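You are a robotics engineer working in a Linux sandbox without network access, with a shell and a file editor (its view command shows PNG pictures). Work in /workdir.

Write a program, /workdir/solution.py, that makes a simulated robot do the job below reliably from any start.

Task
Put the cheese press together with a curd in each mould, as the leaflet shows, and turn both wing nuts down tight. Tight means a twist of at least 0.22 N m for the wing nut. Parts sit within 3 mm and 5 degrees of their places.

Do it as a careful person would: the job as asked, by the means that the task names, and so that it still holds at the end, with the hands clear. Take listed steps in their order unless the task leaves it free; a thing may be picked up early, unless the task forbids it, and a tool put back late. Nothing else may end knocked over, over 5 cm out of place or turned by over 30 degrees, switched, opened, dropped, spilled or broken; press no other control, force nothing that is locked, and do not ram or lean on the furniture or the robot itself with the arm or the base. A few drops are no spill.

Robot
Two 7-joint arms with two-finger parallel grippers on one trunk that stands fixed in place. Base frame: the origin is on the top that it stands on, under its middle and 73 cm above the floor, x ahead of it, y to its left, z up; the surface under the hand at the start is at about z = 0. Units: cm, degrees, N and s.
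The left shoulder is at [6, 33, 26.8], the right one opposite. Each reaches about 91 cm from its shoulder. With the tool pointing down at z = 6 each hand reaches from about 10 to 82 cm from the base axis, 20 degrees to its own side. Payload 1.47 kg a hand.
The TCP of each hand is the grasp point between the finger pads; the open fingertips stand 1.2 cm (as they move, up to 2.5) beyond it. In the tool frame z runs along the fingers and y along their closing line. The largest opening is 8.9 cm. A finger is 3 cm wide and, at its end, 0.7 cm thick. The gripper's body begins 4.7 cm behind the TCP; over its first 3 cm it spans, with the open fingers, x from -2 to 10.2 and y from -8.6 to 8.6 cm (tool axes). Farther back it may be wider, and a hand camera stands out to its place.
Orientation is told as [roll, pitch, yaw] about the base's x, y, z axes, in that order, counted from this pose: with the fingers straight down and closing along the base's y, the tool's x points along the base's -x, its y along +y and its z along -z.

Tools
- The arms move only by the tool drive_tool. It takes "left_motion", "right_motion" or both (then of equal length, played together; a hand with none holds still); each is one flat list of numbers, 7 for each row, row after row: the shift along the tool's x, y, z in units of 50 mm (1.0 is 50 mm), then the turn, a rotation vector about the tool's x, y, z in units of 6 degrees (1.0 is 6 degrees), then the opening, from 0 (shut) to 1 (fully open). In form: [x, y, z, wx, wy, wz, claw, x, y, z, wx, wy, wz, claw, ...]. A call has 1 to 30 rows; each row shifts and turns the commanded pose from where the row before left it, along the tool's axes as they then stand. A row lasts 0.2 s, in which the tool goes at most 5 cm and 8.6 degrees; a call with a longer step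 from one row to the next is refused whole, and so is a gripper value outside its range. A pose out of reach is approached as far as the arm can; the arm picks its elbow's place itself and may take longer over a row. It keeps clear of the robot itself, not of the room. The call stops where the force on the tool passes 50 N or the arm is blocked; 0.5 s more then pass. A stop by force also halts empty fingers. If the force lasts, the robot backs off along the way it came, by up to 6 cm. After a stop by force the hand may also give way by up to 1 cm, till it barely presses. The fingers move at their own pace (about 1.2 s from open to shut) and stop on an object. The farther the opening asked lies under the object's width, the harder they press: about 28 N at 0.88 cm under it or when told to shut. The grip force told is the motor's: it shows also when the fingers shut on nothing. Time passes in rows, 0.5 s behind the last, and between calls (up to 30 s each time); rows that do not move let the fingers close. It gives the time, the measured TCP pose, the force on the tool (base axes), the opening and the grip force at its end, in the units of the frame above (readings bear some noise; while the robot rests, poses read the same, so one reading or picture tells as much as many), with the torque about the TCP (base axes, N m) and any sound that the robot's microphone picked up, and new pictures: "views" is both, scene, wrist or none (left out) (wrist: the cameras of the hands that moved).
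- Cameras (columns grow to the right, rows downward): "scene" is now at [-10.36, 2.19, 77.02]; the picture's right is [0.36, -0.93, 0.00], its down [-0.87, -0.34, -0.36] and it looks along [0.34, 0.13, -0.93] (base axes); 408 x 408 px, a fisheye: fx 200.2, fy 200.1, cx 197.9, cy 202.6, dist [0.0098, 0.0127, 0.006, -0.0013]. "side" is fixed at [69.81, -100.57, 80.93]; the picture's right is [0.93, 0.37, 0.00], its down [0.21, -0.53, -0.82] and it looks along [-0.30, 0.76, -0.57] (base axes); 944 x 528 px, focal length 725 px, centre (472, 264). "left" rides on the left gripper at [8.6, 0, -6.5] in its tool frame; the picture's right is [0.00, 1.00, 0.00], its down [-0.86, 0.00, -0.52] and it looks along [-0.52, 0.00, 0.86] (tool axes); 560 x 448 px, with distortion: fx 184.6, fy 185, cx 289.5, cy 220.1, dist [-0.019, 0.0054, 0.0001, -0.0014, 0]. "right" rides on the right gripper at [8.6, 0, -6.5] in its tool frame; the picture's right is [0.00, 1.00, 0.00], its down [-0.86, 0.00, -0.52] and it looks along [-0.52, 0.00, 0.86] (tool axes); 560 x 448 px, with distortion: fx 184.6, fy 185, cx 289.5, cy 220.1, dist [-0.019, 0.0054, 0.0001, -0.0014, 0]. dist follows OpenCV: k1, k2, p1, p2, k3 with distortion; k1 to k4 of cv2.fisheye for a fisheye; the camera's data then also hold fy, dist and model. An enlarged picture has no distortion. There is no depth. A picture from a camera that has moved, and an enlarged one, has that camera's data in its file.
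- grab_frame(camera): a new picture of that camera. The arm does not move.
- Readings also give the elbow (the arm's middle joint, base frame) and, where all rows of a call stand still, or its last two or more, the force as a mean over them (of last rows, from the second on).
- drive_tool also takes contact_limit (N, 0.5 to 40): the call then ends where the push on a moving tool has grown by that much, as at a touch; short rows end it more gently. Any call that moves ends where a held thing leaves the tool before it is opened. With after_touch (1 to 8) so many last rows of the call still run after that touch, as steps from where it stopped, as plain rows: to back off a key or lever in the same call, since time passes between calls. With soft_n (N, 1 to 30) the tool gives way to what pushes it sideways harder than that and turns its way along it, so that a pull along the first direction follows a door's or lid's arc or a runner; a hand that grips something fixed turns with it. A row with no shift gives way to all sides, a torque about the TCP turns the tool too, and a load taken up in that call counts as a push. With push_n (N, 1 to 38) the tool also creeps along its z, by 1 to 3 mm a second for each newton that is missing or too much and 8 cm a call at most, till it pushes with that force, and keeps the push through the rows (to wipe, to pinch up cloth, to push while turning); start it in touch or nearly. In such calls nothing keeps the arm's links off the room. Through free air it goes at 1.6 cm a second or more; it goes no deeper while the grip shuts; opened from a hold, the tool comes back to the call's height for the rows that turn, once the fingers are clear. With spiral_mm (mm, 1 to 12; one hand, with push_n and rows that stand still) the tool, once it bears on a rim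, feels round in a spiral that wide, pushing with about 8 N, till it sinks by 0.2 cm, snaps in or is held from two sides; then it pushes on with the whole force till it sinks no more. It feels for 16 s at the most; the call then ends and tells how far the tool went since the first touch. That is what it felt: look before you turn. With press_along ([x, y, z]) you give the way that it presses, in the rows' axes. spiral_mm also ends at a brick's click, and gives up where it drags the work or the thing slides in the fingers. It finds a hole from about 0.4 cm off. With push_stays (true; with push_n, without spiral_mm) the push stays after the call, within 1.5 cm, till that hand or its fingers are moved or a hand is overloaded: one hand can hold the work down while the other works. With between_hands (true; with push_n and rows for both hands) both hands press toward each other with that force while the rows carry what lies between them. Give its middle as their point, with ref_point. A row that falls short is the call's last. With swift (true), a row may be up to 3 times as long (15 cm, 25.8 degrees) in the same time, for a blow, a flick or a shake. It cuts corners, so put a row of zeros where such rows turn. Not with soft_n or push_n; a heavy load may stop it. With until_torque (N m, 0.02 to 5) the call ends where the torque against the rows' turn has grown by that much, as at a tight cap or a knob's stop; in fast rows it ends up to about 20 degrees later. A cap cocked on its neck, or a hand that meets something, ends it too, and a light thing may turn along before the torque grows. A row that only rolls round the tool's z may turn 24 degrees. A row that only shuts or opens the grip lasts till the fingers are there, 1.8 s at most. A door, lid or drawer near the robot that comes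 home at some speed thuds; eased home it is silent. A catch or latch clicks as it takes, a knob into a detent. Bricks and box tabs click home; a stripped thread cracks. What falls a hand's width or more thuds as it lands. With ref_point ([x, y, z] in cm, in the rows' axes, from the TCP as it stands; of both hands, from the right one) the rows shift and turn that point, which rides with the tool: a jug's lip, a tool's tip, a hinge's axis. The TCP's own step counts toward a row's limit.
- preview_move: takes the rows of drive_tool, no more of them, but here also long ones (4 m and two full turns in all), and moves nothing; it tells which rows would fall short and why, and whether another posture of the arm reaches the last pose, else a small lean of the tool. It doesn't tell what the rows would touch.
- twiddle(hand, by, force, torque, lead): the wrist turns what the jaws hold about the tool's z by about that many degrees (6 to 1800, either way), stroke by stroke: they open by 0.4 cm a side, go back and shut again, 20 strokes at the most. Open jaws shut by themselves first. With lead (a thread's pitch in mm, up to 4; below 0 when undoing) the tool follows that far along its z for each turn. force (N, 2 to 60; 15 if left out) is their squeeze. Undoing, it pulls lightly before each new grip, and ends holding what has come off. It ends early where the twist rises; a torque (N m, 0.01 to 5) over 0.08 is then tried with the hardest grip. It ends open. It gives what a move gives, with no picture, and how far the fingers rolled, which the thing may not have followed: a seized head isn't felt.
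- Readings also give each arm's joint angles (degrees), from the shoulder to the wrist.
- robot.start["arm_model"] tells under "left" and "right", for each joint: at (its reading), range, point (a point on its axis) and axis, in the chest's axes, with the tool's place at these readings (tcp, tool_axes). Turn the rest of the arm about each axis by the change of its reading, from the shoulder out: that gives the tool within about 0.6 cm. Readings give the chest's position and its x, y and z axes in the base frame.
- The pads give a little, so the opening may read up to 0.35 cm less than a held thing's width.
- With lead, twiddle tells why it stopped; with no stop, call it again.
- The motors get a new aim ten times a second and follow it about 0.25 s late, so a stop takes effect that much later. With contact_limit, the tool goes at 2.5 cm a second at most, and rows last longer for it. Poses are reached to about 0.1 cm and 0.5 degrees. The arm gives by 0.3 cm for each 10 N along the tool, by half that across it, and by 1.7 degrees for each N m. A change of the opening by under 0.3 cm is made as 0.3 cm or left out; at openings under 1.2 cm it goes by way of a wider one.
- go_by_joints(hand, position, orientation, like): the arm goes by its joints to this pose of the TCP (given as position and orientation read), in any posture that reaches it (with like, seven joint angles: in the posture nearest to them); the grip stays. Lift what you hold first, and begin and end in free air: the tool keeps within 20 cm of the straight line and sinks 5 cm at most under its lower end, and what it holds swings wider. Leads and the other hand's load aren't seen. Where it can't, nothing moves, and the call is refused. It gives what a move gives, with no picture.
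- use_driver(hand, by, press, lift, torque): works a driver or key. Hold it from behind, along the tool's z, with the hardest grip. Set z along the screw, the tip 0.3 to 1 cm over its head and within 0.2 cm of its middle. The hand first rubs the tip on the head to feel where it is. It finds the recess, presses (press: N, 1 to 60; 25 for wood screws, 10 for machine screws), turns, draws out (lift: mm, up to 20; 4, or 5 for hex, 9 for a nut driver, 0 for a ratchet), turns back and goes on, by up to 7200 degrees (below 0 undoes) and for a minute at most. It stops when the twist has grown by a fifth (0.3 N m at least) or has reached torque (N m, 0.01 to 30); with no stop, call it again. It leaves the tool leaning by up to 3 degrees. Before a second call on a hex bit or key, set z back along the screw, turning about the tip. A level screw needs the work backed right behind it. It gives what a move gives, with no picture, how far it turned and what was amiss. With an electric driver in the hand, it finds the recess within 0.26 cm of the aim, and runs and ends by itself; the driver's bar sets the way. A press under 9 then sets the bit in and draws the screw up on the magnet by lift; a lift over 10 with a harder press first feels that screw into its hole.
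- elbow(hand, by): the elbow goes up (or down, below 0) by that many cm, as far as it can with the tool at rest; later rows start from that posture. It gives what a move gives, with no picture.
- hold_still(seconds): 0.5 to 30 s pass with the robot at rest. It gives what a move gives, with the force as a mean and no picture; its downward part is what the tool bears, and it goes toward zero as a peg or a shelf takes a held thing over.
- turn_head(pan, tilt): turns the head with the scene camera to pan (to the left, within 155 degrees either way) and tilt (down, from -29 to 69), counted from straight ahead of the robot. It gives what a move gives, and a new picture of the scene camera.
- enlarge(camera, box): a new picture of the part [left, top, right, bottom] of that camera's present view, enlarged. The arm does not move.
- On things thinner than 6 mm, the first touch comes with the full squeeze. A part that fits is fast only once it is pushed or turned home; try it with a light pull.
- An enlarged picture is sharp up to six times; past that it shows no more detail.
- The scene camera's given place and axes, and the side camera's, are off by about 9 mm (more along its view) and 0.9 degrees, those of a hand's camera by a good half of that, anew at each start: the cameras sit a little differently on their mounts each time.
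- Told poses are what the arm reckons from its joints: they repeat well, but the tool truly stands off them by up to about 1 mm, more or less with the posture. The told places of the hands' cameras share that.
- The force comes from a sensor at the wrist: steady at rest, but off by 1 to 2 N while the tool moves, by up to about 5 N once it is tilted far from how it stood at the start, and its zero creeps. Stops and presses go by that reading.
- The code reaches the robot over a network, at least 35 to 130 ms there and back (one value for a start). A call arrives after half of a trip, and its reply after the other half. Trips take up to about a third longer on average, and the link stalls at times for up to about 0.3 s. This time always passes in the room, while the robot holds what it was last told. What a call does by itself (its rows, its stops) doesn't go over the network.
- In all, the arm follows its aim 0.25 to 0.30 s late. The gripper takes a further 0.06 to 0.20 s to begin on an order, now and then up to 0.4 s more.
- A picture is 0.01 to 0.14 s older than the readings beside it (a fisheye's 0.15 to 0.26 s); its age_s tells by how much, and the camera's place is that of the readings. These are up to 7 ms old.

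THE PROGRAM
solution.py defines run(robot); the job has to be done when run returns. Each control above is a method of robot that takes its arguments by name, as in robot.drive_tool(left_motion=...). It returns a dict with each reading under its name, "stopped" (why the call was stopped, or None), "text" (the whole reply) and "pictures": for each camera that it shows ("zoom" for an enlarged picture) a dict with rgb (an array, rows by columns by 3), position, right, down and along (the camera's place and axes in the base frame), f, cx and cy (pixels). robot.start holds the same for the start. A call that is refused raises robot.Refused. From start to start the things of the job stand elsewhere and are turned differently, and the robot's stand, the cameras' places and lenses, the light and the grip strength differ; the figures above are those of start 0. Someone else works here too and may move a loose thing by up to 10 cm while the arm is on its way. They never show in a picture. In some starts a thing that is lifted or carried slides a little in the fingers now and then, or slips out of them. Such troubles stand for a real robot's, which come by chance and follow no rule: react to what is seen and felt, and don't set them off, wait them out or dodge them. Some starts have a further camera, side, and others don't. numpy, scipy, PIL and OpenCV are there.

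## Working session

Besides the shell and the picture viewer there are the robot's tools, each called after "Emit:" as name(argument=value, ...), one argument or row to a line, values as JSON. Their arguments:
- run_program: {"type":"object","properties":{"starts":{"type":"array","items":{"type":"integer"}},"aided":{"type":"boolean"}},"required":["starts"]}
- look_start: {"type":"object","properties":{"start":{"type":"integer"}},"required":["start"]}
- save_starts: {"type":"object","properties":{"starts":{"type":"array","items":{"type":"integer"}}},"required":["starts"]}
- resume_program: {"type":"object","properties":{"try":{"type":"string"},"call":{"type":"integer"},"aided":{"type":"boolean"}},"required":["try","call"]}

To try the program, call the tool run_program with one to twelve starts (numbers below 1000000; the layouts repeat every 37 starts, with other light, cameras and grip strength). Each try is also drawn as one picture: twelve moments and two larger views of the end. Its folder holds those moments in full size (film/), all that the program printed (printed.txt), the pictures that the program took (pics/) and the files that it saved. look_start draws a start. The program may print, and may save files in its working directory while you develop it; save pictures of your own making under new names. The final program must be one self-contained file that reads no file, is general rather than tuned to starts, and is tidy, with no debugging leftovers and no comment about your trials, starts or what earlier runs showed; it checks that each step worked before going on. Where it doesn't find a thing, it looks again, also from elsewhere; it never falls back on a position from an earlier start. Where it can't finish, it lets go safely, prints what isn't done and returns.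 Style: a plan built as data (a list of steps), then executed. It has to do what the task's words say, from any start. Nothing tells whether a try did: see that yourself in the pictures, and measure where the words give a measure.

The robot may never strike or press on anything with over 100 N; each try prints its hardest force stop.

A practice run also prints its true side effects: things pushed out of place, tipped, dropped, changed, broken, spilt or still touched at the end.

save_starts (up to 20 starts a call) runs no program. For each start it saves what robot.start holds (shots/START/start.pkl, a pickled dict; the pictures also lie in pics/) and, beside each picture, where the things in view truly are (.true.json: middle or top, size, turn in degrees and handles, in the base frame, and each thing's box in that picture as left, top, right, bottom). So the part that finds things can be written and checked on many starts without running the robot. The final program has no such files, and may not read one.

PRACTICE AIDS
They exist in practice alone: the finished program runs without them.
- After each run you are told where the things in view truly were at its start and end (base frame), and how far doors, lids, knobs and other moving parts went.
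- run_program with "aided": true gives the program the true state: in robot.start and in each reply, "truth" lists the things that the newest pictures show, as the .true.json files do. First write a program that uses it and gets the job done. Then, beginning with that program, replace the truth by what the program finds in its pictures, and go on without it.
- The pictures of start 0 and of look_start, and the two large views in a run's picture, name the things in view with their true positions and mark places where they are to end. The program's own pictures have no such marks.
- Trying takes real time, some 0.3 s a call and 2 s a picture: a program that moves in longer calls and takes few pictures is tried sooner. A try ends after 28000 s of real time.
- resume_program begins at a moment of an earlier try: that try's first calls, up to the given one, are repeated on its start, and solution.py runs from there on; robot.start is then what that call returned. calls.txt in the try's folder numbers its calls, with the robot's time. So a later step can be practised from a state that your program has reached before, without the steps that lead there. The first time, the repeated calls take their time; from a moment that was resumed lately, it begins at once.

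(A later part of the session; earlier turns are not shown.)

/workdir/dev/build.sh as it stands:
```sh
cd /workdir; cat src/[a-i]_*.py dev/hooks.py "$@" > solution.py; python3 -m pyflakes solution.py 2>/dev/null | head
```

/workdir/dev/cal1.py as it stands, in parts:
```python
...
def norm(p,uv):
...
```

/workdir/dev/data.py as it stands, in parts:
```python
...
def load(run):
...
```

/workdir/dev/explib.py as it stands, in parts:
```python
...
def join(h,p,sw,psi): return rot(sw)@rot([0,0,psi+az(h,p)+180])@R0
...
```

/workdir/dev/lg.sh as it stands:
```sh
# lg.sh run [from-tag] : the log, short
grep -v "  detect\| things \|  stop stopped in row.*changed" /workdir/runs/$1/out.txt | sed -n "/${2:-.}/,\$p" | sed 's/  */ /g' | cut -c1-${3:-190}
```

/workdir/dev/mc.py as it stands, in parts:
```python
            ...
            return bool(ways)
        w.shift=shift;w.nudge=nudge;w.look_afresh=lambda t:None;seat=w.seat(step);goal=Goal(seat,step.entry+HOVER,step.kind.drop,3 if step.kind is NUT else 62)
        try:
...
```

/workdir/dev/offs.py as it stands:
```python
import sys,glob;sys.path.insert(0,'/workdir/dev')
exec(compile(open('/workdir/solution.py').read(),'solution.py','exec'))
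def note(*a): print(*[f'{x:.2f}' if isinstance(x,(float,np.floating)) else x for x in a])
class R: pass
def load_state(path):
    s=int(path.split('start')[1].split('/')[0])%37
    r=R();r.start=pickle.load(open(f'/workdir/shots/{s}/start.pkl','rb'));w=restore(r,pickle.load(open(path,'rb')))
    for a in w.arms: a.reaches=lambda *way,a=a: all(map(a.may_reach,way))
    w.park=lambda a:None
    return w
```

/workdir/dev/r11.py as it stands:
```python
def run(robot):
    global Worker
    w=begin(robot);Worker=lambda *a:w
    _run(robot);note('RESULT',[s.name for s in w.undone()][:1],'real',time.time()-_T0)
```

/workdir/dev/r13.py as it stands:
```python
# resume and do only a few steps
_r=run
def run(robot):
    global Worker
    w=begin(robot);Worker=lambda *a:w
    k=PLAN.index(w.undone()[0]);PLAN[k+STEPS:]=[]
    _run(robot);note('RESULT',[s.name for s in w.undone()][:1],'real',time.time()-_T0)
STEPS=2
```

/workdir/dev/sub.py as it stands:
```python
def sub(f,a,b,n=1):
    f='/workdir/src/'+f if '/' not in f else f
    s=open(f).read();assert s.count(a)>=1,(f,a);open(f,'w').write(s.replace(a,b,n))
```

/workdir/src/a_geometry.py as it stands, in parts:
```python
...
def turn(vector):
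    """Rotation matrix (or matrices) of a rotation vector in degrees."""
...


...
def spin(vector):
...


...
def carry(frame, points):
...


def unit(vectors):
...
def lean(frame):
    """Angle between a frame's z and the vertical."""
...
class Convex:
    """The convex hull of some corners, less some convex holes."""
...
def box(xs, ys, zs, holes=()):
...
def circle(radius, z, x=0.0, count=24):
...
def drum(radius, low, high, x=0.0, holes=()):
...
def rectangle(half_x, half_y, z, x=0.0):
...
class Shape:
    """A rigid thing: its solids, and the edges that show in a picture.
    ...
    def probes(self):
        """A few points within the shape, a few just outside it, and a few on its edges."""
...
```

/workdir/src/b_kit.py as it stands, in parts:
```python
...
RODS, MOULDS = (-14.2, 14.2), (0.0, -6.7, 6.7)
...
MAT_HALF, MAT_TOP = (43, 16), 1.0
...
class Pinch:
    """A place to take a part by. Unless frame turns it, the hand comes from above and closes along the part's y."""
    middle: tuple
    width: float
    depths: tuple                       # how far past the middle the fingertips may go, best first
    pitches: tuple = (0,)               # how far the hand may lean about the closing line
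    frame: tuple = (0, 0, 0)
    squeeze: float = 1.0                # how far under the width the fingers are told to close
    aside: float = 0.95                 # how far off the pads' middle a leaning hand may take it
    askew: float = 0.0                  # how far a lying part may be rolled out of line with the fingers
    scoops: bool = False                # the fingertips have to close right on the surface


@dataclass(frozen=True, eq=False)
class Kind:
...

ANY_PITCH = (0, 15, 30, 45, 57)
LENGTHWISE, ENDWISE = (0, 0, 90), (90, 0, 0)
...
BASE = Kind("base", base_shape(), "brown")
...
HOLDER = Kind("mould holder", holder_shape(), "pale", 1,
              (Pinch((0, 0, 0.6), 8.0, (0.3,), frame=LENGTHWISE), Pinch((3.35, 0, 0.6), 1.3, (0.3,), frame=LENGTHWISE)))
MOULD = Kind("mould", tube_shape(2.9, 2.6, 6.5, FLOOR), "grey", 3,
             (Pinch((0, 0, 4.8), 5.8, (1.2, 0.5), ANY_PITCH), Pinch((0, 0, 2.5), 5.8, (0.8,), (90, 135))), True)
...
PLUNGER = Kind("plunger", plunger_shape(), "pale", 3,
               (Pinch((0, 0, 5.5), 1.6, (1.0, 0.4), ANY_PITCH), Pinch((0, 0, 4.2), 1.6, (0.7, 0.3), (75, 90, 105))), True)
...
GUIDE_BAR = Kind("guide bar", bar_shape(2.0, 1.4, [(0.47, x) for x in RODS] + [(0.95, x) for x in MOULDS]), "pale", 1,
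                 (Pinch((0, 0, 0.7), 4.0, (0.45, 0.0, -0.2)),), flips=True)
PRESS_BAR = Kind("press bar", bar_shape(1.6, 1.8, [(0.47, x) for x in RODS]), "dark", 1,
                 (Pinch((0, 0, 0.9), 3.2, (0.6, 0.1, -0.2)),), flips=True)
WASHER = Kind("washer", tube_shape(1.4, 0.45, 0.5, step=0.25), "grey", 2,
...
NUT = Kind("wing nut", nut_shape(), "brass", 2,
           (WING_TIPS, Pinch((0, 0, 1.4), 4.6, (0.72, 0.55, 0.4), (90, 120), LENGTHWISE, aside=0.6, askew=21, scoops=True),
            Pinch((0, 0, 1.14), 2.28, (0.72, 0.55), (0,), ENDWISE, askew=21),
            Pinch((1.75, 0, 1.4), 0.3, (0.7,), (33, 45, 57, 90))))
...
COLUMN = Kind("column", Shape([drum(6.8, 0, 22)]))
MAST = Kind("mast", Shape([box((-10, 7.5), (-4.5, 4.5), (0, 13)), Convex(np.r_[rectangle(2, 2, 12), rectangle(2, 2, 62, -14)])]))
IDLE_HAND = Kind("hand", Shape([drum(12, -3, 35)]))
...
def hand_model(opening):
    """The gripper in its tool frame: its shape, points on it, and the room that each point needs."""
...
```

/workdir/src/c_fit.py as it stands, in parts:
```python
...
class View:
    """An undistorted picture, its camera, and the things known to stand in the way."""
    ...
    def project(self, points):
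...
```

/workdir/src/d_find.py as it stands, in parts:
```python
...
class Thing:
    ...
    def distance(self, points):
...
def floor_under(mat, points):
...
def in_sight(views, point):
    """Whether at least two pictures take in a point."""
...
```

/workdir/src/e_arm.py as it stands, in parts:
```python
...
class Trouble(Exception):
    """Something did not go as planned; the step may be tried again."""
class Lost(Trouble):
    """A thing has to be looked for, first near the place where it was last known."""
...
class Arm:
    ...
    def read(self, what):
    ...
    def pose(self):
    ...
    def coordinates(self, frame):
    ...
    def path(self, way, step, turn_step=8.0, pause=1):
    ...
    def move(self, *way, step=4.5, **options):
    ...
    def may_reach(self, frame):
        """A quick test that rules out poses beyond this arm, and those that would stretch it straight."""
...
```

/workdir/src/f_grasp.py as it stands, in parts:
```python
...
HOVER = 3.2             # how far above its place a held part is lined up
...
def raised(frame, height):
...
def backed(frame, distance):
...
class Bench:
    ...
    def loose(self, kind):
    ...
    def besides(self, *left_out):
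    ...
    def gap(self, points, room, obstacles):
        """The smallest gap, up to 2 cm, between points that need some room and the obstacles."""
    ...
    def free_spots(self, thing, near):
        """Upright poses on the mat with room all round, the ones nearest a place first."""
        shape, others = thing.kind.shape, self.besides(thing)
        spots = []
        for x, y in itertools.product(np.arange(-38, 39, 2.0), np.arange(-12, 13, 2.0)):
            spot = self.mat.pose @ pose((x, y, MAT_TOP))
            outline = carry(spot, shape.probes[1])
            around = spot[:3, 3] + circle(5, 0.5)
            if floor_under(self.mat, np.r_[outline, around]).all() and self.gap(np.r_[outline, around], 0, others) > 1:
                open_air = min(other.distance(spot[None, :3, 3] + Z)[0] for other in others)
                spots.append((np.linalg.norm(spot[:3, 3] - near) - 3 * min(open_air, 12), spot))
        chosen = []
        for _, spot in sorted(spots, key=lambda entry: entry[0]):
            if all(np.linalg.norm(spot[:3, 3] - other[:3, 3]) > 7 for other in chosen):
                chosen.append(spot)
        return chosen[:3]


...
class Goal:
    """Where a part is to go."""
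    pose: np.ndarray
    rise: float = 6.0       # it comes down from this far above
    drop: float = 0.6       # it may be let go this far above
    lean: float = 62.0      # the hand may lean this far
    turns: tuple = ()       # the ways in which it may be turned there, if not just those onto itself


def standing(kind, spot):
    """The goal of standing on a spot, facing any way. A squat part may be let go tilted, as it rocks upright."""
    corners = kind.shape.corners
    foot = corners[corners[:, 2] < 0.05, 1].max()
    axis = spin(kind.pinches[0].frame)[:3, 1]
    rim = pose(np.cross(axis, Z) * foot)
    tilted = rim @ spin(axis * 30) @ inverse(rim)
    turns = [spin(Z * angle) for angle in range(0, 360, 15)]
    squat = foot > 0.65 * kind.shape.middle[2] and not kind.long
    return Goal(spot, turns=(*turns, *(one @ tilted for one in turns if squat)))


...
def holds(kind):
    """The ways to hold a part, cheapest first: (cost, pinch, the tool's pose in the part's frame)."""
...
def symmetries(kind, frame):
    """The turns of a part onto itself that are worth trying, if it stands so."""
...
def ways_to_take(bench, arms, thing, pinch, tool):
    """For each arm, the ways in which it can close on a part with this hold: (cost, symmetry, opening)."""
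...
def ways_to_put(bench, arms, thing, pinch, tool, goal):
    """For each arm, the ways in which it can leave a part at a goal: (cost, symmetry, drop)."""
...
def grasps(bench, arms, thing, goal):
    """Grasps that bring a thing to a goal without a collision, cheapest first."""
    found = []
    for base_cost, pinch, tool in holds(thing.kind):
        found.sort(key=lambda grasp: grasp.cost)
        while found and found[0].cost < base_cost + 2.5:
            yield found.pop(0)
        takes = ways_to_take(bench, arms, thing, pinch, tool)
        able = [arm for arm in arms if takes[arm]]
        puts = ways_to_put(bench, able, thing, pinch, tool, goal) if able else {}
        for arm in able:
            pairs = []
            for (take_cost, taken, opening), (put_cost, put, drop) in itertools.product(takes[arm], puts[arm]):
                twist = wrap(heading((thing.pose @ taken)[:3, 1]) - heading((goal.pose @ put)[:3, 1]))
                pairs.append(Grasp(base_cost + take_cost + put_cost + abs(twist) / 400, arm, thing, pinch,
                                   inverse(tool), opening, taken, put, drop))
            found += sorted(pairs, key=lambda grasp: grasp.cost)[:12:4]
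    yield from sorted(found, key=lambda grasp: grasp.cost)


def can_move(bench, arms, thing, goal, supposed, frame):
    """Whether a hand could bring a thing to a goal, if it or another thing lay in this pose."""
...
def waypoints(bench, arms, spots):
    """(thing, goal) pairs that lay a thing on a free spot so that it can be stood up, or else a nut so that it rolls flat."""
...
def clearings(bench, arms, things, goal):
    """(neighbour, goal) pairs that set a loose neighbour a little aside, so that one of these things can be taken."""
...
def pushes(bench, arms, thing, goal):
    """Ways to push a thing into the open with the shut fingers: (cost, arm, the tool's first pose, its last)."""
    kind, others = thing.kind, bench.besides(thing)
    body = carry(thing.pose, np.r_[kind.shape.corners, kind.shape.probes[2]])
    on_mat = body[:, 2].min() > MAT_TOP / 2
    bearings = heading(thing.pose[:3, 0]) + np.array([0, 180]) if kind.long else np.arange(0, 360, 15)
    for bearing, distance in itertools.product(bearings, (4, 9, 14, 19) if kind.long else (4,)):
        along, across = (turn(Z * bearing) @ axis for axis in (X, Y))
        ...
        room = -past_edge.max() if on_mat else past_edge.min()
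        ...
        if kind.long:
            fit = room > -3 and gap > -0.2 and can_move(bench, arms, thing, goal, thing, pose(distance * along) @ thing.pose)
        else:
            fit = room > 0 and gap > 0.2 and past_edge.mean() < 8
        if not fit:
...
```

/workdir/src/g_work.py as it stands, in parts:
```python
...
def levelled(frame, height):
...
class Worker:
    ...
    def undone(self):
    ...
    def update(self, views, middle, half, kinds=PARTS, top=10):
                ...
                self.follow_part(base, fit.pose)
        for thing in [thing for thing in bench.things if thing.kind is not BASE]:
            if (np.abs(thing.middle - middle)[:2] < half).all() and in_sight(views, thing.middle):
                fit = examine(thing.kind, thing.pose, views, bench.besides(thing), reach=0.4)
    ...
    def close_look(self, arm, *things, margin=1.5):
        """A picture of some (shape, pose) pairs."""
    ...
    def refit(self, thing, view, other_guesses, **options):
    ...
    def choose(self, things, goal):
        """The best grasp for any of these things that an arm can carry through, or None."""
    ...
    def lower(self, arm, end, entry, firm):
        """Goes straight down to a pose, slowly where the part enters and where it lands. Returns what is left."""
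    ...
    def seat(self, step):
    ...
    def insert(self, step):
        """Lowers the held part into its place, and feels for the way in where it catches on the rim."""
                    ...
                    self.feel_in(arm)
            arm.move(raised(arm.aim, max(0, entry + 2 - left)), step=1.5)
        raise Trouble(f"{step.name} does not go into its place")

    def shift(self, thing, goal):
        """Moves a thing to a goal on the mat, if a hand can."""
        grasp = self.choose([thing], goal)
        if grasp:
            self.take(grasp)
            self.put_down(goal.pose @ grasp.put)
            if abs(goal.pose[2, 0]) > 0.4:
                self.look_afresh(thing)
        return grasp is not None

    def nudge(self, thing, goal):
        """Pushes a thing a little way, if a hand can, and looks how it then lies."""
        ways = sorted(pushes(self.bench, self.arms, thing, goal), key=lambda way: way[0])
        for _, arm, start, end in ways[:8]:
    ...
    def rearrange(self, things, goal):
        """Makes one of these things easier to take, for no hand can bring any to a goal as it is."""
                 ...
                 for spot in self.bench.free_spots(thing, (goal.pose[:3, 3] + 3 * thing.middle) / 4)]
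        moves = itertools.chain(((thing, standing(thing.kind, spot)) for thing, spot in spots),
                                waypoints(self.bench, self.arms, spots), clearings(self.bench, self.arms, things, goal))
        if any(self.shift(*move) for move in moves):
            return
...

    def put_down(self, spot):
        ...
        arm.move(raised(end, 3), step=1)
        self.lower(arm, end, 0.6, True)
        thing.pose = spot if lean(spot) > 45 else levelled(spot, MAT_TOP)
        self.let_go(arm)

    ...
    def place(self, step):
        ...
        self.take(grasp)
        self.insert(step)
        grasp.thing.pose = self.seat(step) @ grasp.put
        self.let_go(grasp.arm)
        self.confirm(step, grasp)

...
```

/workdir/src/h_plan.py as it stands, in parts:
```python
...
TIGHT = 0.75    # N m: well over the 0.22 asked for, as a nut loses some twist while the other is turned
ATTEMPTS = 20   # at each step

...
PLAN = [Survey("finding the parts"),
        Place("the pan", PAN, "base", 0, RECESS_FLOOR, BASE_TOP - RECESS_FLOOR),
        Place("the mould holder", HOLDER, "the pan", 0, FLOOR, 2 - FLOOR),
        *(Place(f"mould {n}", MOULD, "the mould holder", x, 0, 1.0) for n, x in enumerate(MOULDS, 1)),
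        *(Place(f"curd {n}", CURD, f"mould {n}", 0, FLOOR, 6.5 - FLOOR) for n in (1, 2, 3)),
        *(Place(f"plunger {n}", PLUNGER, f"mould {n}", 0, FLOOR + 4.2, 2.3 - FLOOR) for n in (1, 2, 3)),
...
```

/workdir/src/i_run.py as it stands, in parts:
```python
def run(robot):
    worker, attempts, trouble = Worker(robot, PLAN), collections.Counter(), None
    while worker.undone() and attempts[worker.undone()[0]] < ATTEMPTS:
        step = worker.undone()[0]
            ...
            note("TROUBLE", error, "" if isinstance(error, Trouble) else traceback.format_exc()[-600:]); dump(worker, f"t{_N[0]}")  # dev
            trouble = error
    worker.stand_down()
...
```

```bash
cd /workdir; cat > /tmp/e1.py <<'E'
exec(open('dev/sub.py').read())
sub('b_kit.py','''    scoops: bool = False                # the fingertips have to close right on the surface
''','''    scoops: bool = False                # the fingertips have to close right on the surface
    makeshift: bool = False             # only good for shifting the part to where it can be taken better
''')
sub('b_kit.py','''ANY_PITCH = (0, 15''','''def bar_pinches(width, height):
    """By the middle; else nearer an end, or by what stands above the mat if the bar lies right beside it."""
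    middle = Pinch((0, 0, height / 2), width, (height / 2 - 0.27, 0.05, -0.2))
    upper_edges = replace(middle, depths=(height / 2 - MAT_TOP - 0.13,), scoops=True)
    others = (middle, 4), (middle, 7.5), (upper_edges, 0), (upper_edges, 5), (middle, 11)
    return middle, *(replace(pinch, middle=(x, 0, height / 2), makeshift=True) for pinch, x in others)


ANY_PITCH = (0, 15''')
sub('b_kit.py','(Pinch((0, 0, 0.7), 4.0, (0.45, 0.0, -0.2)),), flips=True)','bar_pinches(4.0, 1.4), flips=True)')
sub('b_kit.py','(Pinch((0, 0, 0.9), 3.2, (0.6, 0.1, -0.2)),), flips=True)','bar_pinches(3.2, 1.8), flips=True)')
sub('f_grasp.py','around = spot[:3, 3] + circle(5, 0.5)','around = spot[:3, 3] + circle(3 if thing.kind.long else 5, 0.5)')
sub('f_grasp.py','''    turns: tuple = ()       # the ways in which it may be turned there, if not just those onto itself
''','''    turns: tuple = ()       # the ways in which it may be turned there, if not just those onto itself
    final: bool = False     # it is the part's place in the press
''')
sub('f_grasp.py','''    turns = [spin(Z * angle) for angle in range(0, 360, 15)]
''','''    turns = [spin(Z * angle) for angle in range(0, 360, 180 if kind.long else 15)]
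''')
sub('f_grasp.py','''        takes = ways_to_take(bench, arms, thing, pinch, tool)
''','''        if goal.final and pinch.makeshift:
            continue
        takes = ways_to_take(bench, arms, thing, pinch, tool)
''')
sub('g_work.py','3 if step.kind is NUT else 62)','3 if step.kind is NUT else 62, final=True)')
sub('g_work.py','''        moves = itertools.chain(((thing, standing(thing.kind, spot)) for thing, spot in spots),
                                waypoints(self.bench, self.arms, spots), clearings(self.bench, self.arms, things, goal))
''','''        stands = ((thing, standing(thing.kind, spot)) for thing, spot in spots
                  if not thing.kind.long or can_move(self.bench, self.arms, thing, goal, thing, spot))
        moves = itertools.chain(stands, waypoints(self.bench, self.arms, spots), clearings(self.bench, self.arms, things, goal))
''')
sub('g_work.py','''        self.lower(arm, end, 0.6, True)
''','''        with contextlib.suppress(Trouble):      # a small part may slide out of the fingers as it lands
            self.lower(arm, end, 0.6, True)
''')
# covered things
sub('g_work.py','''        for thing in [thing for thing in bench.things if thing.kind is not BASE]:
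''','''        cover = max((thing.pose[2, 3] for thing in bench.things if thing.placed and thing.kind.long), default=0)
        for thing in [thing for thing in bench.things if not thing.placed or thing.pose[2, 3] > cover - 0.2]:
''')
sub('g_work.py','''            if (np.abs(thing.middle - middle)[:2] < half).all() and in_sight(views, thing.middle):''','''            if thing.kind is not BASE and (np.abs(thing.middle - middle)[:2] < half).all() and in_sight(views, thing.middle):''')
# deep catch
sub('g_work.py','''            arm.move(raised(arm.aim, max(0, entry + 2 - left)), step=1.5)
        raise Trouble(f"{step.name} does not go into its place")
''','''            arm.move(raised(arm.aim, max(0, entry + 2 - left)), step=1.5)
            if left < entry - 2:
                raise Lost(f"{step.name} has caught on something on its way down", self.built[step.onto])
        raise Trouble(f"{step.name} does not go into its place")

    def centre(self):
        """Slides a part that has play in its seat into line with the rods, for the stems have to meet the guide bar's holes."""
        arm, thing, base = self.held.arm, self.held.thing, self.built["base"]
        thing.pose = arm.pose @ self.held.hold
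        view = self.close_look(arm, (BASE.shape, base.pose))
        fits = [self.refit(one, view, [], play=(0.3, 0.3, 0.1, 0.01, 0.01, 0.3), reach=0.4) for one in (base, thing)]
        miss = min((carry(fits[0].pose, np.outer(MOULDS, X)) - fits[1].pose[:3, 3]) * [1, 1, 0], key=np.linalg.norm)
        note("centre", miss)  # dev
        if min(fit.support for fit in fits) > 0.55 and 0.08 < np.linalg.norm(miss) < 0.7:
            arm.move(raised(arm.aim, 0.15), pose(miss + 0.15 * Z) @ arm.aim, step=0.1, contact_limit=4)
''')
sub('g_work.py','''        self.insert(step)
''','''        self.insert(step)
        if step.kind in (HOLDER, MOULD, PLUNGER):
            self.centre()
''')
sub('h_plan.py','ATTEMPTS = 20   # at each step','ATTEMPTS = 15   # at each step\nSETBACKS = 20   # in all')
sub('i_run.py','''    worker, attempts, trouble = Worker(robot, PLAN), collections.Counter(), None
    while worker.undone() and attempts[worker.undone()[0]] < ATTEMPTS:''','''    worker, attempts, setbacks, trouble = Worker(robot, PLAN), collections.Counter(), 0, None
    while worker.undone() and attempts[worker.undone()[0]] < ATTEMPTS and setbacks < SETBACKS:''')
sub('i_run.py','            trouble = error','            setbacks, trouble = setbacks + 1, error')
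sub('dev/mc.py','3 if step.kind is NUT else 62)','3 if step.kind is NUT else 62,final=True)')
E
python3 /tmp/e1.py; bash dev/build.sh dev/r11.py
cat > dev/mcbar.py <<'E'
exec(open('/workdir/dev/offs.py').read())
def note(*a): pass
rng=np.random.default_rng(int(sys.argv[2]) if len(sys.argv)>2 else 0)
def solve(w,th,step):
    b=w.bench;log=[]
    def shift(thing,goal):
        g=w.choose([thing],goal)
        if g:
            log.append(f's{g.pinch.middle[0]:.0f}{"u"*g.pinch.scoops}{g.arm.name[0]}'+str(goal.pose[:2,3].round().astype(int)))
            sp=goal.pose@g.put;thing.pose=sp if lean(sp)>45 else levelled(sp,MAT_TOP)
        return g is not None
    def nudge(thing,goal):
        ways=sorted(pushes(b,w.arms,thing,goal),key=lambda e:e[0])
        if ways:
            _,arm,s,e=ways[0];thing.pose=pose((e-s)[:3,3]-0.75*unit((e-s)[:3,3]))@thing.pose;log.append('p')
        return bool(ways)
    w.shift=shift;w.nudge=nudge;w.look_afresh=lambda t:None;goal=Goal(w.seat(step),step.entry+HOVER,step.kind.drop,62,final=True)
    try:
        for n in range(5):
            if w.choose([th],goal): return ' '.join(log)+' ok'
            w.rearrange([th],goal)
        return ' '.join(log)+' LOOP'
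    except Trouble as t: return ' '.join(log)+' FAIL'
def rest(b,kind,xy,yaw):
    """lowest-energy resting pose"""
    P=np.array([(x,y,0) for x in np.linspace(-16,16,65) for y in np.linspace(-1,1,9)*kind.shape.corners[:,1].max()]);best=None
    for roll in np.arange(-32,33,2.):
        for pit in np.arange(-4,4.1,.5):
            f=pose((*xy,0),turn(Z*yaw)@turn(Y*pit)@turn(X*roll))@pose(-kind.shape.middle);Q=carry(f,P);h=(floor_under(b.mat,Q)-Q[:,2]).max()
            if best is None or h+abs(roll)*.004<best[0]: best=h+abs(roll)*.004,raised(f,h)
    return best[1]
if sys.argv[1]=='cases':
  for run,st in (('038_start6','13'),('038_start6','t497'),('038_start29','t481'),('038_start24','t560')):
    w=load_state(f'/workdir/runs/{run}/state_{st}.pkl');t0=time.time()
    print(run,st,solve(w,w.bench.loose(GUIDE_BAR)[0],PLAN[14]),round(time.time()-t0))
else:
  kind,i={'guide':(GUIDE_BAR,13),'press':(PRESS_BAR,14)}[sys.argv[1]]
  for k in range(40):
    run=['038_start6','038_start13','038_start24','038_start18','038_start25'][k%5]
    if not os.path.exists(f'/workdir/runs/{run}/state_{i}.pkl'): continue
    w=load_state(f'/workdir/runs/{run}/state_{i}.pkl');b=w.bench;th=b.loose(kind)[0];t0=time.time();m=b.mat.pose[:3,3]
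    while 1:
        a=rng.uniform(0,360);xy=m[:2]+[rng.uniform(-22,-12) if kind is GUIDE_BAR else 12,rng.uniform(-4,4)]+rng.uniform(4,10)*(turn(Z*a)@X)[:2];yaw=90+rng.normal(0,10)
        f=pose((*xy,1),turn(Z*yaw))
        if b.gap(carry(f,np.r_[kind.shape.corners,kind.shape.probes[2]]),0,b.besides(th))>0.3: break
    th.pose=rest(b,kind,xy,yaw);s=f'{run[4:]} {th.middle.round(1)} yaw {yaw:.0f} lean {lean(th.pose):.0f} edge {m[0]-16:.0f}'
    print(s,'|',solve(w,th,PLAN[i+1]),round(time.time()-t0),flush=True)
E
timeout 500 python3 dev/mcbar.py cases
```

```text
038_start6 13 s8l[24  4] ok 1
038_start6 t497 s0ul[24  8] ok 0
038_start29 t481  FAIL 1
038_start24 t560 s8r[24  7] ok 0
```

```bash
cd /workdir; cat > /tmp/t11.py <<'E'
exec(open('/workdir/dev/offs.py').read())
w=load_state(f'/workdir/runs/038_start29/state_t481.pkl');b=w.bench;bar=b.loose(GUIDE_BAR)[0];step=PLAN[14]
goal=Goal(w.seat(step),step.entry+HOVER,step.kind.drop,final=True)
print(w.built['base'].pose[:3,3],[(t.kind.name,t.middle) for t in b.things if not t.placed])
spots=b.free_spots(bar,(goal.pose[:3,3]+3*bar.middle)/4)
for s in spots: print(s[:3,3],can_move(b,w.arms,bar,goal,bar,s))
for cost,pinch,tool in holds(GUIDE_BAR)[::2]:
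    t=ways_to_take(b,w.arms,bar,pinch,tool);print(round(cost,1),pinch.middle,[len(x) for x in t.values()],[[len(x) for x in ways_to_put(b,w.arms,bar,pinch,tool,standing(GUIDE_BAR,s)).values()] for s in spots])
E
python3 /tmp/t11.py
```

```text
[35.53  4.14  1.  ] [('press bar', array([47.54,  4.18,  1.9 ])), ('wing nut', array([ 47.02, -17.04,   1.89])), ('wing nut', array([ 51.57, -23.21,   1.87])), ('washer', array([48.04, 37.73,  2.14])), ('washer', array([48.05, 43.22,  2.17])), ('guide bar', array([14.08,  5.7 ,  1.37]))]
0.0 (0, 0, 0.7) [0, 0] []
0.6 (0, 0, 0.7) [0, 0] []
1.2 (0, 0, 0.7) [0, 0] []
2.0 (4, 0, 0.7) [0, 0] []
2.6 (4, 0, 0.7) [0, 0] []
3.2 (4, 0, 0.7) [0, 0] []
4.0 (7.5, 0, 0.7) [1, 2] []
4.6 (7.5, 0, 0.7) [1, 2] []
5.2 (7.5, 0, 0.7) [1, 2] []
6.0 (0, 0, 0.7) [0, 0] []
8.0 (5, 0, 0.7) [1, 1] []
10.0 (11, 0, 0.7) [1, 1] []
10.6 (11, 0, 0.7) [1, 1] []
11.2 (11, 0, 0.7) [1, 1] []
```

```bash
cd /workdir; cat > /tmp/e2.py <<'E'
exec(open('dev/sub.py').read())
s=open('src/f_grasp.py').read()
a=s.index('        shape, others = thing.kind.shape, self.besides(thing)\n        spots = []');b=s.index('        chosen = []\n        for _, spot')
s=s[:a]+'''        shape, others, spots = thing.kind.shape, self.besides(thing), []
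        needed, wanted, angles = (2, 5, (0, 90)) if thing.kind.long else (5, 12, (0,))
        around = circle(needed, 0.5)
        for x, y, angle in itertools.product(np.arange(-38, 39, 2.0), np.arange(-13.5, 14, 1.5), angles):
            spot = self.mat.pose @ pose((x, y, MAT_TOP), turn(Z * angle))
            if (floor_under(self.mat, carry(spot, np.r_[0.9 * shape.corners, around])).all()
                    and self.gap(carry(spot, np.r_[shape.probes[1], around]), 0, others) > 1):
                open_air = min(other.distance(spot[None, :3, 3] + Z)[0] for other in others)
                spots.append((np.linalg.norm(spot[:3, 3] - near) - 3 * min(open_air, wanted), spot))
'''+s[b:]
open('src/f_grasp.py','w').write(s)
E
python3 /tmp/e2.py; bash dev/build.sh dev/r11.py; timeout 100 python3 dev/mcbar.py cases; (timeout 280 python3 dev/mcbar.py guide 1 > /tmp/g.txt &  timeout 280 python3 dev/mcbar.py press 1 > /tmp/p.txt; wait); cat /tmp/g.txt; grep -v "|  ok" /tmp/p.txt; wc -l /tmp/p.txt
```

```text
038_start6 13 s8l[24  4] ok 1
038_start6 t497 s0ul[22  8] ok 1
038_start29 t481 s8l[24  6] ok 1
038_start24 t560 s8r[23  7] ok 1
start6 [13.8  0.3  0.7] yaw 99 lean 0 edge 20 | s8r[22  2] ok 1
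start13 [10.8  1.7  0.7] yaw 93 lean 0 edge 15 | s8r[18  1] ok 1
start24 [19.7 -1.1  1.6] yaw 85 lean 12 edge 20 |  ok 0
start18 [13.6 -7.5  1.3] yaw 92 lean 20 edge 15 | s4l[17 -7] ok 1
start25 [23.4  9.6  1.7] yaw 91 lean 0 edge 20 |  ok 0
start6 [25.3 -5.2  1.7] yaw 89 lean 0 edge 20 | s11r[24 -2] ok 1
start13 [12.1 -3.5  1.3] yaw 99 lean 6 edge 15 | s4l[18 -3] ok 1
start24 [22.7 21.   1.7] yaw 93 lean 0 edge 20 |  ok 0
start18 [10.4 -0.6  0.7] yaw 93 lean 0 edge 15 | s8l[17 -1] ok 1
start25 [18.8  3.2  1.5] yaw 86 lean 12 edge 20 |  ok 0
start6 [21.9 10.6  1.7] yaw 99 lean 0 edge 20 |  ok 0
start13 [13.4 -7.2  1.4] yaw 95 lean 12 edge 15 | s4l[18 -5] ok 1
start24 [20.5 10.1  1.7] yaw 101 lean 0 edge 20 |  ok 0
start18 [18.9  4.9  1.7] yaw 90 lean 0 edge 15 |  ok 0
start25 [20.5 10.9  1.7] yaw 85 lean 0 edge 20 |  ok 0
start6 [15.9  2.1  0.7] yaw 88 lean 0 edge 20 |  ok 0
start13 [12.4 -3.4  1.4] yaw 79 lean 8 edge 15 | s8l[18 -3] ok 1
start24 [20.5 13.9  1.7] yaw 78 lean 0 edge 20 |  ok 0
start18 [16.3  5.4  1.7] yaw 92 lean 0 edge 15 |  ok 0
start25 [15.5 12.5  0.7] yaw 92 lean 0 edge 20 |  ok 0
start6 [16.4  7.8  0.7] yaw 90 lean 0 edge 20 |  ok 0
start13 [19.3  1.8  1.7] yaw 82 lean 0 edge 15 |  ok 0
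start24 [14.9  8.   1. ] yaw 102 lean 10 edge 20 |  ok 0
start18 [9.9 5.9 1.3] yaw 110 lean 4 edge 15 | s8r[17  5] ok 1
start25 [23.  11.8  1.7] yaw 86 lean 0 edge 20 |  ok 0
start6 [20.1  2.5  1.7] yaw 98 lean 0 edge 20 |  ok 0
start13 [15.5 -1.1  1.7] yaw 76 lean 0 edge 15 |  ok 0
start24 [23.3 11.5  1.7] yaw 89 lean 0 edge 20 |  ok 0
start18 [16.2 -2.3  1.7] yaw 81 lean 0 edge 15 |  ok 0
start25 [23.8 -0.9  1.7] yaw 96 lean 0 edge 20 |  ok 0
start6 [12.4 11.2  0.7] yaw 84 lean 0 edge 20 |  ok 0
start13 [19.4 -6.1  1.7] yaw 83 lean 0 edge 15 |  ok 0
start24 [24.  12.2  1.7] yaw 99 lean 0 edge 20 |  ok 0
start18 [20.  -7.4  1.7] yaw 94 lean 0 edge 15 | s4l[19 -5] ok 1
start25 [22.4 13.7  1.7] yaw 81 lean 0 edge 20 |  ok 0
start6 [18.6  4.5  1.4] yaw 93 lean 16 edge 20 |  ok 0
start13 [17.8  0.9  1.7] yaw 91 lean 0 edge 15 |  ok 0
start24 [14.4  4.6  0.7] yaw 100 lean 0 edge 20 | s4l[23  5] ok 1
start18 [12.2 -7.8  1.2] yaw 86 lean 14 edge 15 | s4l[17 -7] ok 1
start25 [11.5  1.9  0.7] yaw 88 lean 0 edge 20 | s8l[22  5] ok 1
start13 [40.2  6.5  1.9] yaw 96 lean 0 edge 15 | s8r[43  5] ok 1
start25 [51.7  2.9  1.9] yaw 90 lean 0 edge 20 |  FAIL 2
start25 [44.   3.   1.9] yaw 90 lean 0 edge 20 |  FAIL 1
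start18 [40.6 -3.7  1.9] yaw 92 lean 0 edge 15 | s8r[43 -3] ok 1
start25 [45.3 14.4  1.9] yaw 91 lean 0 edge 20 | s4l[48 13] ok 1
24 /tmp/p.txt
```

```bash
cd /workdir; python3 - <<'E'
exec(open('dev/sub.py').read())
sub('f_grasp.py','''            fit = room > -3 and gap > -0.2 and can_move(bench, arms, thing, goal, thing, pose(distance * along) @ thing.pose)
''','''            pushed = pose(distance * along) @ thing.pose
            fit = room > -3 and gap > -0.2 and can_move(bench, arms, thing, replace(goal, final=False), thing, pushed)
''')
E
bash dev/build.sh dev/r13.py; timeout 280 python3 dev/mcbar.py press 1 | grep -v "|  ok"
```

```text
start13 [40.2  6.5  1.9] yaw 96 lean 0 edge 15 | s8r[43  5] ok 1
start25 [51.7  2.9  1.9] yaw 90 lean 0 edge 20 |  FAIL 4
start25 [44.   3.   1.9] yaw 90 lean 0 edge 20 |  FAIL 2
start18 [40.6 -3.7  1.9] yaw 92 lean 0 edge 15 | s8r[43 -3] ok 1
start25 [45.3 14.4  1.9] yaw 91 lean 0 edge 20 | s4l[48 13] ok 1
```

Emit:
resume_program(
  try="038_start24",
  call=560,
  aided=true,
)

```text
start 24: the program ran to its end; ended at 1094 s after 381 calls; force stops 0; side effects: none; picture: runs/039_start24/film.png
truly, at the start (base frame, cm): blue whey pan middle [26.0, 39.5, 2.0], turned -90.0 degrees; mould holder middle [38.8, 39.5, 2.7], turned -90.0 degrees; cheese mould middle [23.5, -9.8, 4.3], turned -14.0 degrees; curd round middle [33.2, -13.0, 3.1], turned -90.0 degrees; wooden plunger middle [41.5, -13.0, 4.6], turned -90.0 degrees; cheese mould middle [18.7, -23.7, 4.0], turned 74.0 degrees; curd round middle [33.2, -21.5, 3.1], turned -90.0 degrees; wooden plunger middle [41.1, -19.7, 4.6], turned -91.0 degrees; cheese mould middle [20.8, -32.8, 4.3], turned 137.0 degrees; curd round middle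 [33.6, -28.7, 3.1], turned -93.0 degrees; wooden plunger middle [42.2, -32.0, 4.6], turned -139.0 degrees; pale guide bar middle [15.0, 10.6, 0.7], turned -96.0 degrees; dark press bar middle [48.6, 4.6, 1.9], turned -88.0 degrees; red spacer middle [45.8, 37.6, 5.0], turned -8.0 degrees; thick washer middle [48.0, 48.0, 2.1], turned -90.0 degrees; red spacer middle [44.9, 24.1, 5.0], turned -31.0 degrees
truly, at the end (base frame, cm): blue whey pan middle [35.6, 9.0, 4.1], turned -90.0 degrees; mould holder middle [35.6, 9.2, 5.2], turned -90.0 degrees; cheese mould middle [35.7, 9.3, 6.7], turned -13.0 degrees; curd round middle [35.5, 9.4, 6.0], turned -92.0 degrees; wooden plunger middle [35.6, 2.7, 11.7], turned -86.0 degrees; cheese mould middle [35.6, 16.0, 6.8], turned -1.0 degrees; curd round middle [35.2, 2.8, 6.0], turned -92.0 degrees; wooden plunger middle [35.7, 9.4, 11.7], turned -95.0 degrees; cheese mould middle [35.4, 2.6, 6.7], turned -147.0 degrees; curd round middle [35.5, 16.2, 6.0], turned -88.0 degrees; wooden plunger middle [35.6, 16.1, 11.7], turned -131.0 degrees; pale guide bar middle [9.6, 6.1, 0.7], turned -98.0 degrees; dark press bar middle [48.6, 4.6, 1.9], turned -88.0 degrees; red spacer middle [35.5, 23.1, 7.6], turned -7.0 degrees; thick washer middle [48.0, 48.0, 2.1], turned -90.0 degrees; red spacer middle [35.5, -5.1, 7.6], turned -40.0 degrees
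At the guide bar: the right hand has no free way
At the guide bar: no hand can take the guide bar
At the guide bar: no hand can take the guide bar
At the guide bar: no hand can take the guide bar
At the guide bar: the right hand has no free way
At the guide bar: no hand can take the guide bar
At the guide bar: no hand can take the guide bar
At the guide bar: no hand can take the guide bar
At the guide bar: the right hand has no free way
At the guide bar: no hand can take the guide bar
At the guide bar: no hand can take the guide bar
At the guide bar: no hand can take the guide bar
At the guide bar: the right hand has no free way
At the guide bar: no hand can take the guide bar
At the guide bar: no hand can take the guide bar
Not done: the guide bar, the press bar.
```

```bash
cd /workdir; bash dev/lg.sh 039_start24 | head -40 | cut -c1-230
```

```text
 0.0 #0 resume 0.01 t560
 719.1 #564 preview right hand would fall short: row 19 (row 19: the arm would meet the other arm; short by 0.6 cm and 0.0 degrees; another posture of the arm reaches the
 719.1 #565 preview right hand would fall short: row 19, 20 (row 19: the arm would meet the other arm; short by 1.0 cm and 0.0 degrees; another posture of the arm reaches
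 719.1 #566 preview right hand would fall short: row 19, 20 (row 19: the arm would meet the other arm; short by 1.3 cm and 0.0 degrees; another posture of the arm reaches
 719.1 #567 grasp right guide bar 12.62 [44.36 84.21 3.52 -0. 0. -1.86] [47.96 69.69 4.52 0. 0. 20.34] [-5. 0. 3.52] 5.80 0.00
 719.1 #568 preview right hand would fall short: row 14 (row 14: the arm would meet the other arm; short by 0.5 cm and 1.0 degrees; another posture of the arm reaches the
 719.1 #569 preview right hand would fall short: row 14, 15, 16 (row 14: the arm would meet the other arm; short by 1.9 cm and 3.0 degrees; another posture of the arm rea
 719.1 #570 preview right hand would fall short: row 15, 16, 17 (row 15: the arm would meet the other arm; short by 6.3 cm and 0.0 degrees; another posture of the arm rea
 719.1 #571 preview right hand would fall short: row 17, 18, 19 (row 17: the arm would meet the other arm; short by 5.9 cm and 0.0 degrees; another posture of the arm rea
 719.1 #571 TROUBLE the right hand has no free way 
 719.1 #571 ===== t571
 721.2 #573 preview right hand would fall short: row 19 (row 19: the arm would meet the other arm; short by 0.6 cm and 0.0 degrees; another posture of the arm reaches the
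 721.2 #574 preview right hand would fall short: row 19, 20 (row 19: the arm would meet the other arm; short by 1.0 cm and 0.0 degrees; another posture of the arm reaches
 721.2 #575 preview right hand would fall short: row 19, 20 (row 19: the arm would meet the other arm; short by 1.3 cm and 0.0 degrees; another posture of the arm reaches
 721.2 #576 preview right hand would fall short: row 19 (row 19: the arm would meet the other arm; short by 0.6 cm and 0.0 degrees; another posture of the arm reaches the
 721.2 #577 preview right hand would fall short: row 19 (row 19: the arm would meet the other arm; short by 1.0 cm and 0.0 degrees; another posture of the arm reaches the
 721.2 #578 preview right hand would fall short: row 19 (row 19: the arm would meet the other arm; short by 1.3 cm and 0.0 degrees; another posture of the arm reaches the
 721.2 #579 preview right hand would fall short: row 19, 20, 21, 22 (row 19: the arm would meet the other arm; short by 0.6 cm and 0.0 degrees; another posture of the arm
 721.2 #580 preview right hand would fall short: row 19, 20, 21, 22, 23 (row 19: the arm would meet the other arm; short by 1.0 cm and 0.0 degrees; another posture of the
 721.2 #581 preview right hand would fall short: row 19, 20, 21, 22, 23 (row 19: the arm would meet the other arm; short by 1.3 cm and 0.0 degrees; another posture of the
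 745.6 #598 seat the guide bar 0.00 0.76 0
 745.6 #598 TROUBLE no hand can take the guide bar 
 745.6 #598 ===== t598
 754.0 #602 preview right hand would fall short: row 19, 20 (row 19: the arm would meet the other arm; short by 2.0 cm and 0.0 degrees; another posture of the arm reaches
 754.0 #603 preview right hand would fall short: row 19, 20 (row 19: the arm would meet the other arm; short by 2.5 cm and 0.0 degrees; another posture of the arm reaches
 754.0 #604 preview right hand would fall short: row 19, 20 (row 19: the arm would meet the other arm; short by 2.8 cm and 0.0 degrees; another posture of the arm reaches
 754.0 #605 preview right hand would fall short: row 19 (row 19: the arm would meet the other arm; short by 1.3 cm and 0.0 degrees; another posture of the arm reaches the
 754.0 #606 preview right hand would fall short: row 19 (row 19: the arm would meet the other arm; short by 2.0 cm and 0.0 degrees; another posture of the arm reaches the
 754.0 #607 preview right hand would fall short: row 19 (row 19: the arm would meet the other arm; short by 2.5 cm and 0.0 degrees; another posture of the arm reaches the
 754.0 #608 preview right hand would fall short: row 19 (row 19: the arm would meet the other arm; short by 2.8 cm and 0.0 degrees; another posture of the arm reaches the
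 754.0 #609 preview right hand would fall short: row 19 (row 19: the arm would meet the other arm; short by 1.3 cm and 0.0 degrees; another posture of the arm reaches the
 754.0 #610 preview right hand would fall short: row 19, 20, 21, 22 (row 19: the arm would meet the other arm; short by 2.0 cm and 0.0 degrees; another posture of the arm
 754.0 #611 preview right hand would fall short: row 19, 20, 21, 22 (row 19: the arm would meet the other arm; short by 2.5 cm and 0.0 degrees; another posture of the arm
 754.0 #612 preview right hand would fall short: row 19, 20, 21, 22 (row 19: the arm would meet the other arm; short by 2.8 cm and 0.0 degrees; another posture of the arm
 754.0 #613 preview right hand would fall short: row 19, 20, 21, 22 (row 19: the arm would meet the other arm; short by 1.3 cm and 0.0 degrees; another posture of the arm
 778.6 #630 seat the guide bar 0.00 0.76 0
 778.6 #630 TROUBLE no hand can take the guide bar 
 778.6 #630 ===== t630
 786.5 #634 preview right hand would fall short: row 19 (row 19: the arm would meet the other arm; short by 1.4 cm and 0.0 degrees; another posture of the arm reaches the
 786.5 #635 preview right hand would fall short: row 19 (row 19: the arm would meet the other arm; short by 1.9 cm and 0.0 degrees; another posture of the arm reaches the
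```

```bash
cd /workdir; cat > /tmp/t12.py <<'E'
exec(open('/workdir/dev/offs.py').read())
w=load_state(f'/workdir/runs/038_start24/state_t560.pkl');b=w.bench;bar=b.loose(GUIDE_BAR)[0];step=PLAN[14]
for cost,pinch,tool in holds(GUIDE_BAR):
    if cost%2>0.1: continue
    for sym in symmetries(GUIDE_BAR,bar.pose):
        at=bar.pose@sym@tool;others=b.besides(bar);op=pinch.width+1
        if not w.arms[0].may_reach(at): continue
        P=np.array([carry(f,hand_model(op)[1]) for f in [backed(at,d) for d in (0,1.2,3,6,9)]])
        gaps={o.kind.name:round(float(b.gap(P,hand_model(op)[2],[o])),2) for o in others}
        m=b.fixtures[1];D=m.distance(P.reshape(-1,3))-np.tile(hand_model(op)[2],5);k=D.argmin()
        print('  ',round(cost,1),at[:3,3],w.arms[0].coordinates(at)[[0,1,5]].round(),{k:v for k,v in gaps.items() if v<1},P.reshape(-1,3)[k])
E
python3 /tmp/t12.py; ls runs/039_start24/pics | head -20
```

```text
   0.0 [9.81 6.18 2.66] [ 27. -82. -16.] {'mast': -1.38} [ 6.02  3.52 11.65]
   0.0 [9.81 6.18 2.66] [ 27. -82. -16.] {'mast': -1.38} [ 6.02  3.52 11.65]
   2.0 [10.34 10.14  2.66] [ 23. -79. -18.] {'mast': -0.5} [ 7.4  -0.46  8.06]
   2.0 [9.28 2.21 2.66] [ 31. -84. -14.] {'mast': -4.06} [3.84 0.04 9.08]
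   4.0 [10.81 13.61  2.66] [ 20. -76. -22.] {'mast': -0.03} [7.87 3.01 8.06]
   4.0 [ 8.81 -1.26  2.66] [ 34. -85. -12.] {'mast': -4.68} [ 2.33 -0.12  8.05]
   6.0 [9.81 6.18 3.52] [ 27. -82. -16.] {'mast': -1.29} [ 6.03  3.61 11.65]
   6.0 [9.81 6.18 3.52] [ 27. -82. -16.] {'mast': -1.29} [ 6.03  3.61 11.65]
   8.0 [10.47 11.13  3.52] [ 22. -78. -19.] {'mast': -0.36} [7.54 0.53 8.92]
   8.0 [9.14 1.22 3.52] [ 32. -84. -13.] {'mast': -4.13} [ 3.73 -0.77  8.22]
   10.0 [ 8.34 -4.72  2.66] [ 38. -86. -11.] {'mast': -3.27} [ 3.61 -1.63  9.93]
607_zoom.json
607_zoom.png
633_zoom.json
633_zoom.png
638_zoom.json
638_zoom.png
642_zoom.json
642_zoom.png
646_zoom.json
646_zoom.png
666_zoom.json
666_zoom.png
670_zoom.json
670_zoom.png
674_zoom.json
674_zoom.png
679_zoom.json
679_zoom.png
699_zoom.json
699_zoom.png
```

```bash
cd /workdir; cat > /tmp/t13.py <<'E'
exec(open('/workdir/dev/offs.py').read())
import json
ims=[]
for n in (633,638,642,646):
    d=json.load(open(f'runs/039_start24/pics/{n}_zoom.json'));im=cv2.imread(f'runs/039_start24/pics/{n}_zoom.png');d['rgb']=im
    if 'f' not in d: print(d.keys())
    v=View(d,np.eye(4),1)
    for s in MAST.shape.solids:
        P=v.project(s.corners)[0]
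        for i,j in itertools.combinations(range(len(P)),2):
            if (np.abs(s.corners[i]-s.corners[j])>1e-6).sum()==1: cv2.line(im,tuple(P[i].astype(int).tolist()),tuple(P[j].astype(int).tolist()),(255,0,255),1)
    ims.append(im);print(v.eye)
cv2.imwrite('tmp/m.png',np.vstack([np.hstack(ims[:2]),np.hstack(ims[2:])]))
E
python3 /tmp/t13.py
```

```text
[-12.    19.94  36.33]
[ 7.64  3.28 44.82]
[30.45 -9.34 35.99]
[18.56 15.89 42.91]
```

View /workdir/tmp/m.png

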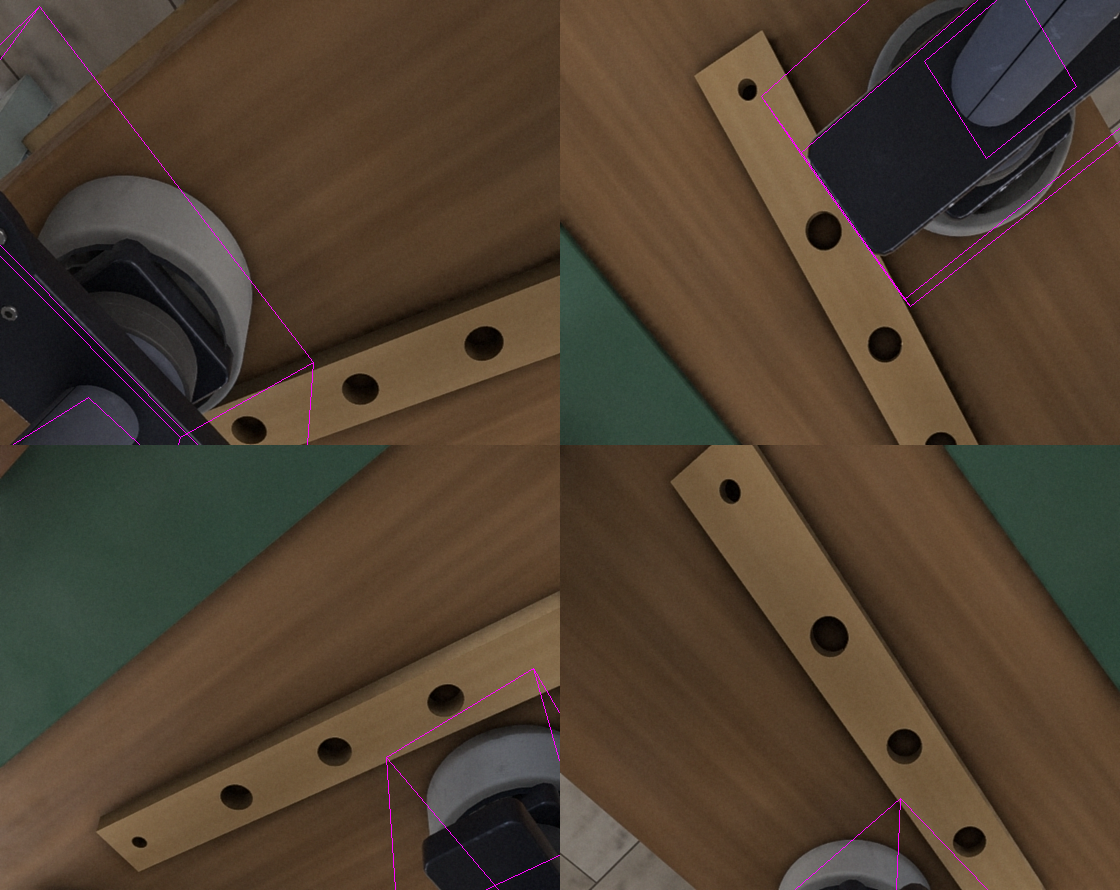

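```bash
cd /workdir; python3 - <<'E'
exec(open('dev/sub.py').read())
sub('b_kit.py','''MAST = Kind("mast", Shape([box((-10, 7.5), (-4.5, 4.5), (0, 13)), Convex(np.r_[rectangle(2, 2, 12), rectangle(2, 2, 62, -14)])]))''',
'''MAST = Kind("mast", Shape([drum(5.6, 0, 4), box((-4.5, 4.5), (-4, 4), (0, 11)), box((-10, 7.5), (-2.7, 2.7), (5, 13)),
                           Convex(np.r_[rectangle(2, 2, 12), rectangle(2, 2, 62, -14)])]))''')
s=open('/tmp/t13.py').read().replace("if (np.abs(s.corners[i]-s.corners[j])>1e-6).sum()==1:","if (np.abs(s.corners[i]-s.corners[j])>1e-6).sum()==1 and len(P)<9 or j==i+1 and len(P)>40:");open('/tmp/t13.py','w').write(s)
E
bash dev/build.sh dev/r13.py; python3 /tmp/t13.py;python3 /tmp/t12.py
```

```text
[-12.    19.94  36.33]
[ 7.64  3.28 44.82]
[30.45 -9.34 35.99]
[18.56 15.89 42.91]
   0.0 [9.81 6.18 2.66] [ 27. -82. -16.] {'mast': -0.75} [ 7.15 -2.34 12.18]
   0.0 [9.81 6.18 2.66] [ 27. -82. -16.] {'mast': -0.75} [ 7.15 -2.34 12.18]
   2.0 [10.34 10.14  2.66] [ 23. -79. -18.] {'mast': -0.5} [ 7.4  -0.46  8.06]
   2.0 [9.28 2.21 2.66] [ 31. -84. -14.] {'mast': -3.08} [4.69 0.02 8.22]
   4.0 [10.81 13.61  2.66] [ 20. -76. -22.] {'mast': -0.03} [7.87 3.01 8.06]
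   4.0 [ 8.81 -1.26  2.66] [ 34. -85. -12.] {'mast': -3.09} [ 3.83 -0.01  9.08]
   6.0 [9.81 6.18 3.52] [ 27. -82. -16.] {'mast': -0.75} [ 7.15 -2.33 10.57]
   6.0 [9.81 6.18 3.52] [ 27. -82. -16.] {'mast': -0.75} [ 7.15 -2.33 10.57]
   8.0 [10.47 11.13  3.52] [ 22. -78. -19.] {'mast': -0.36} [7.54 0.53 8.92]
   8.0 [9.14 1.22 3.52] [ 32. -84. -13.] {'mast': -2.95} [4.71 0.15 8.22]
   10.0 [ 8.34 -4.72  2.66] [ 38. -86. -11.] {'mast': -1.75} [ 3.65 -1.34 11.65]
```

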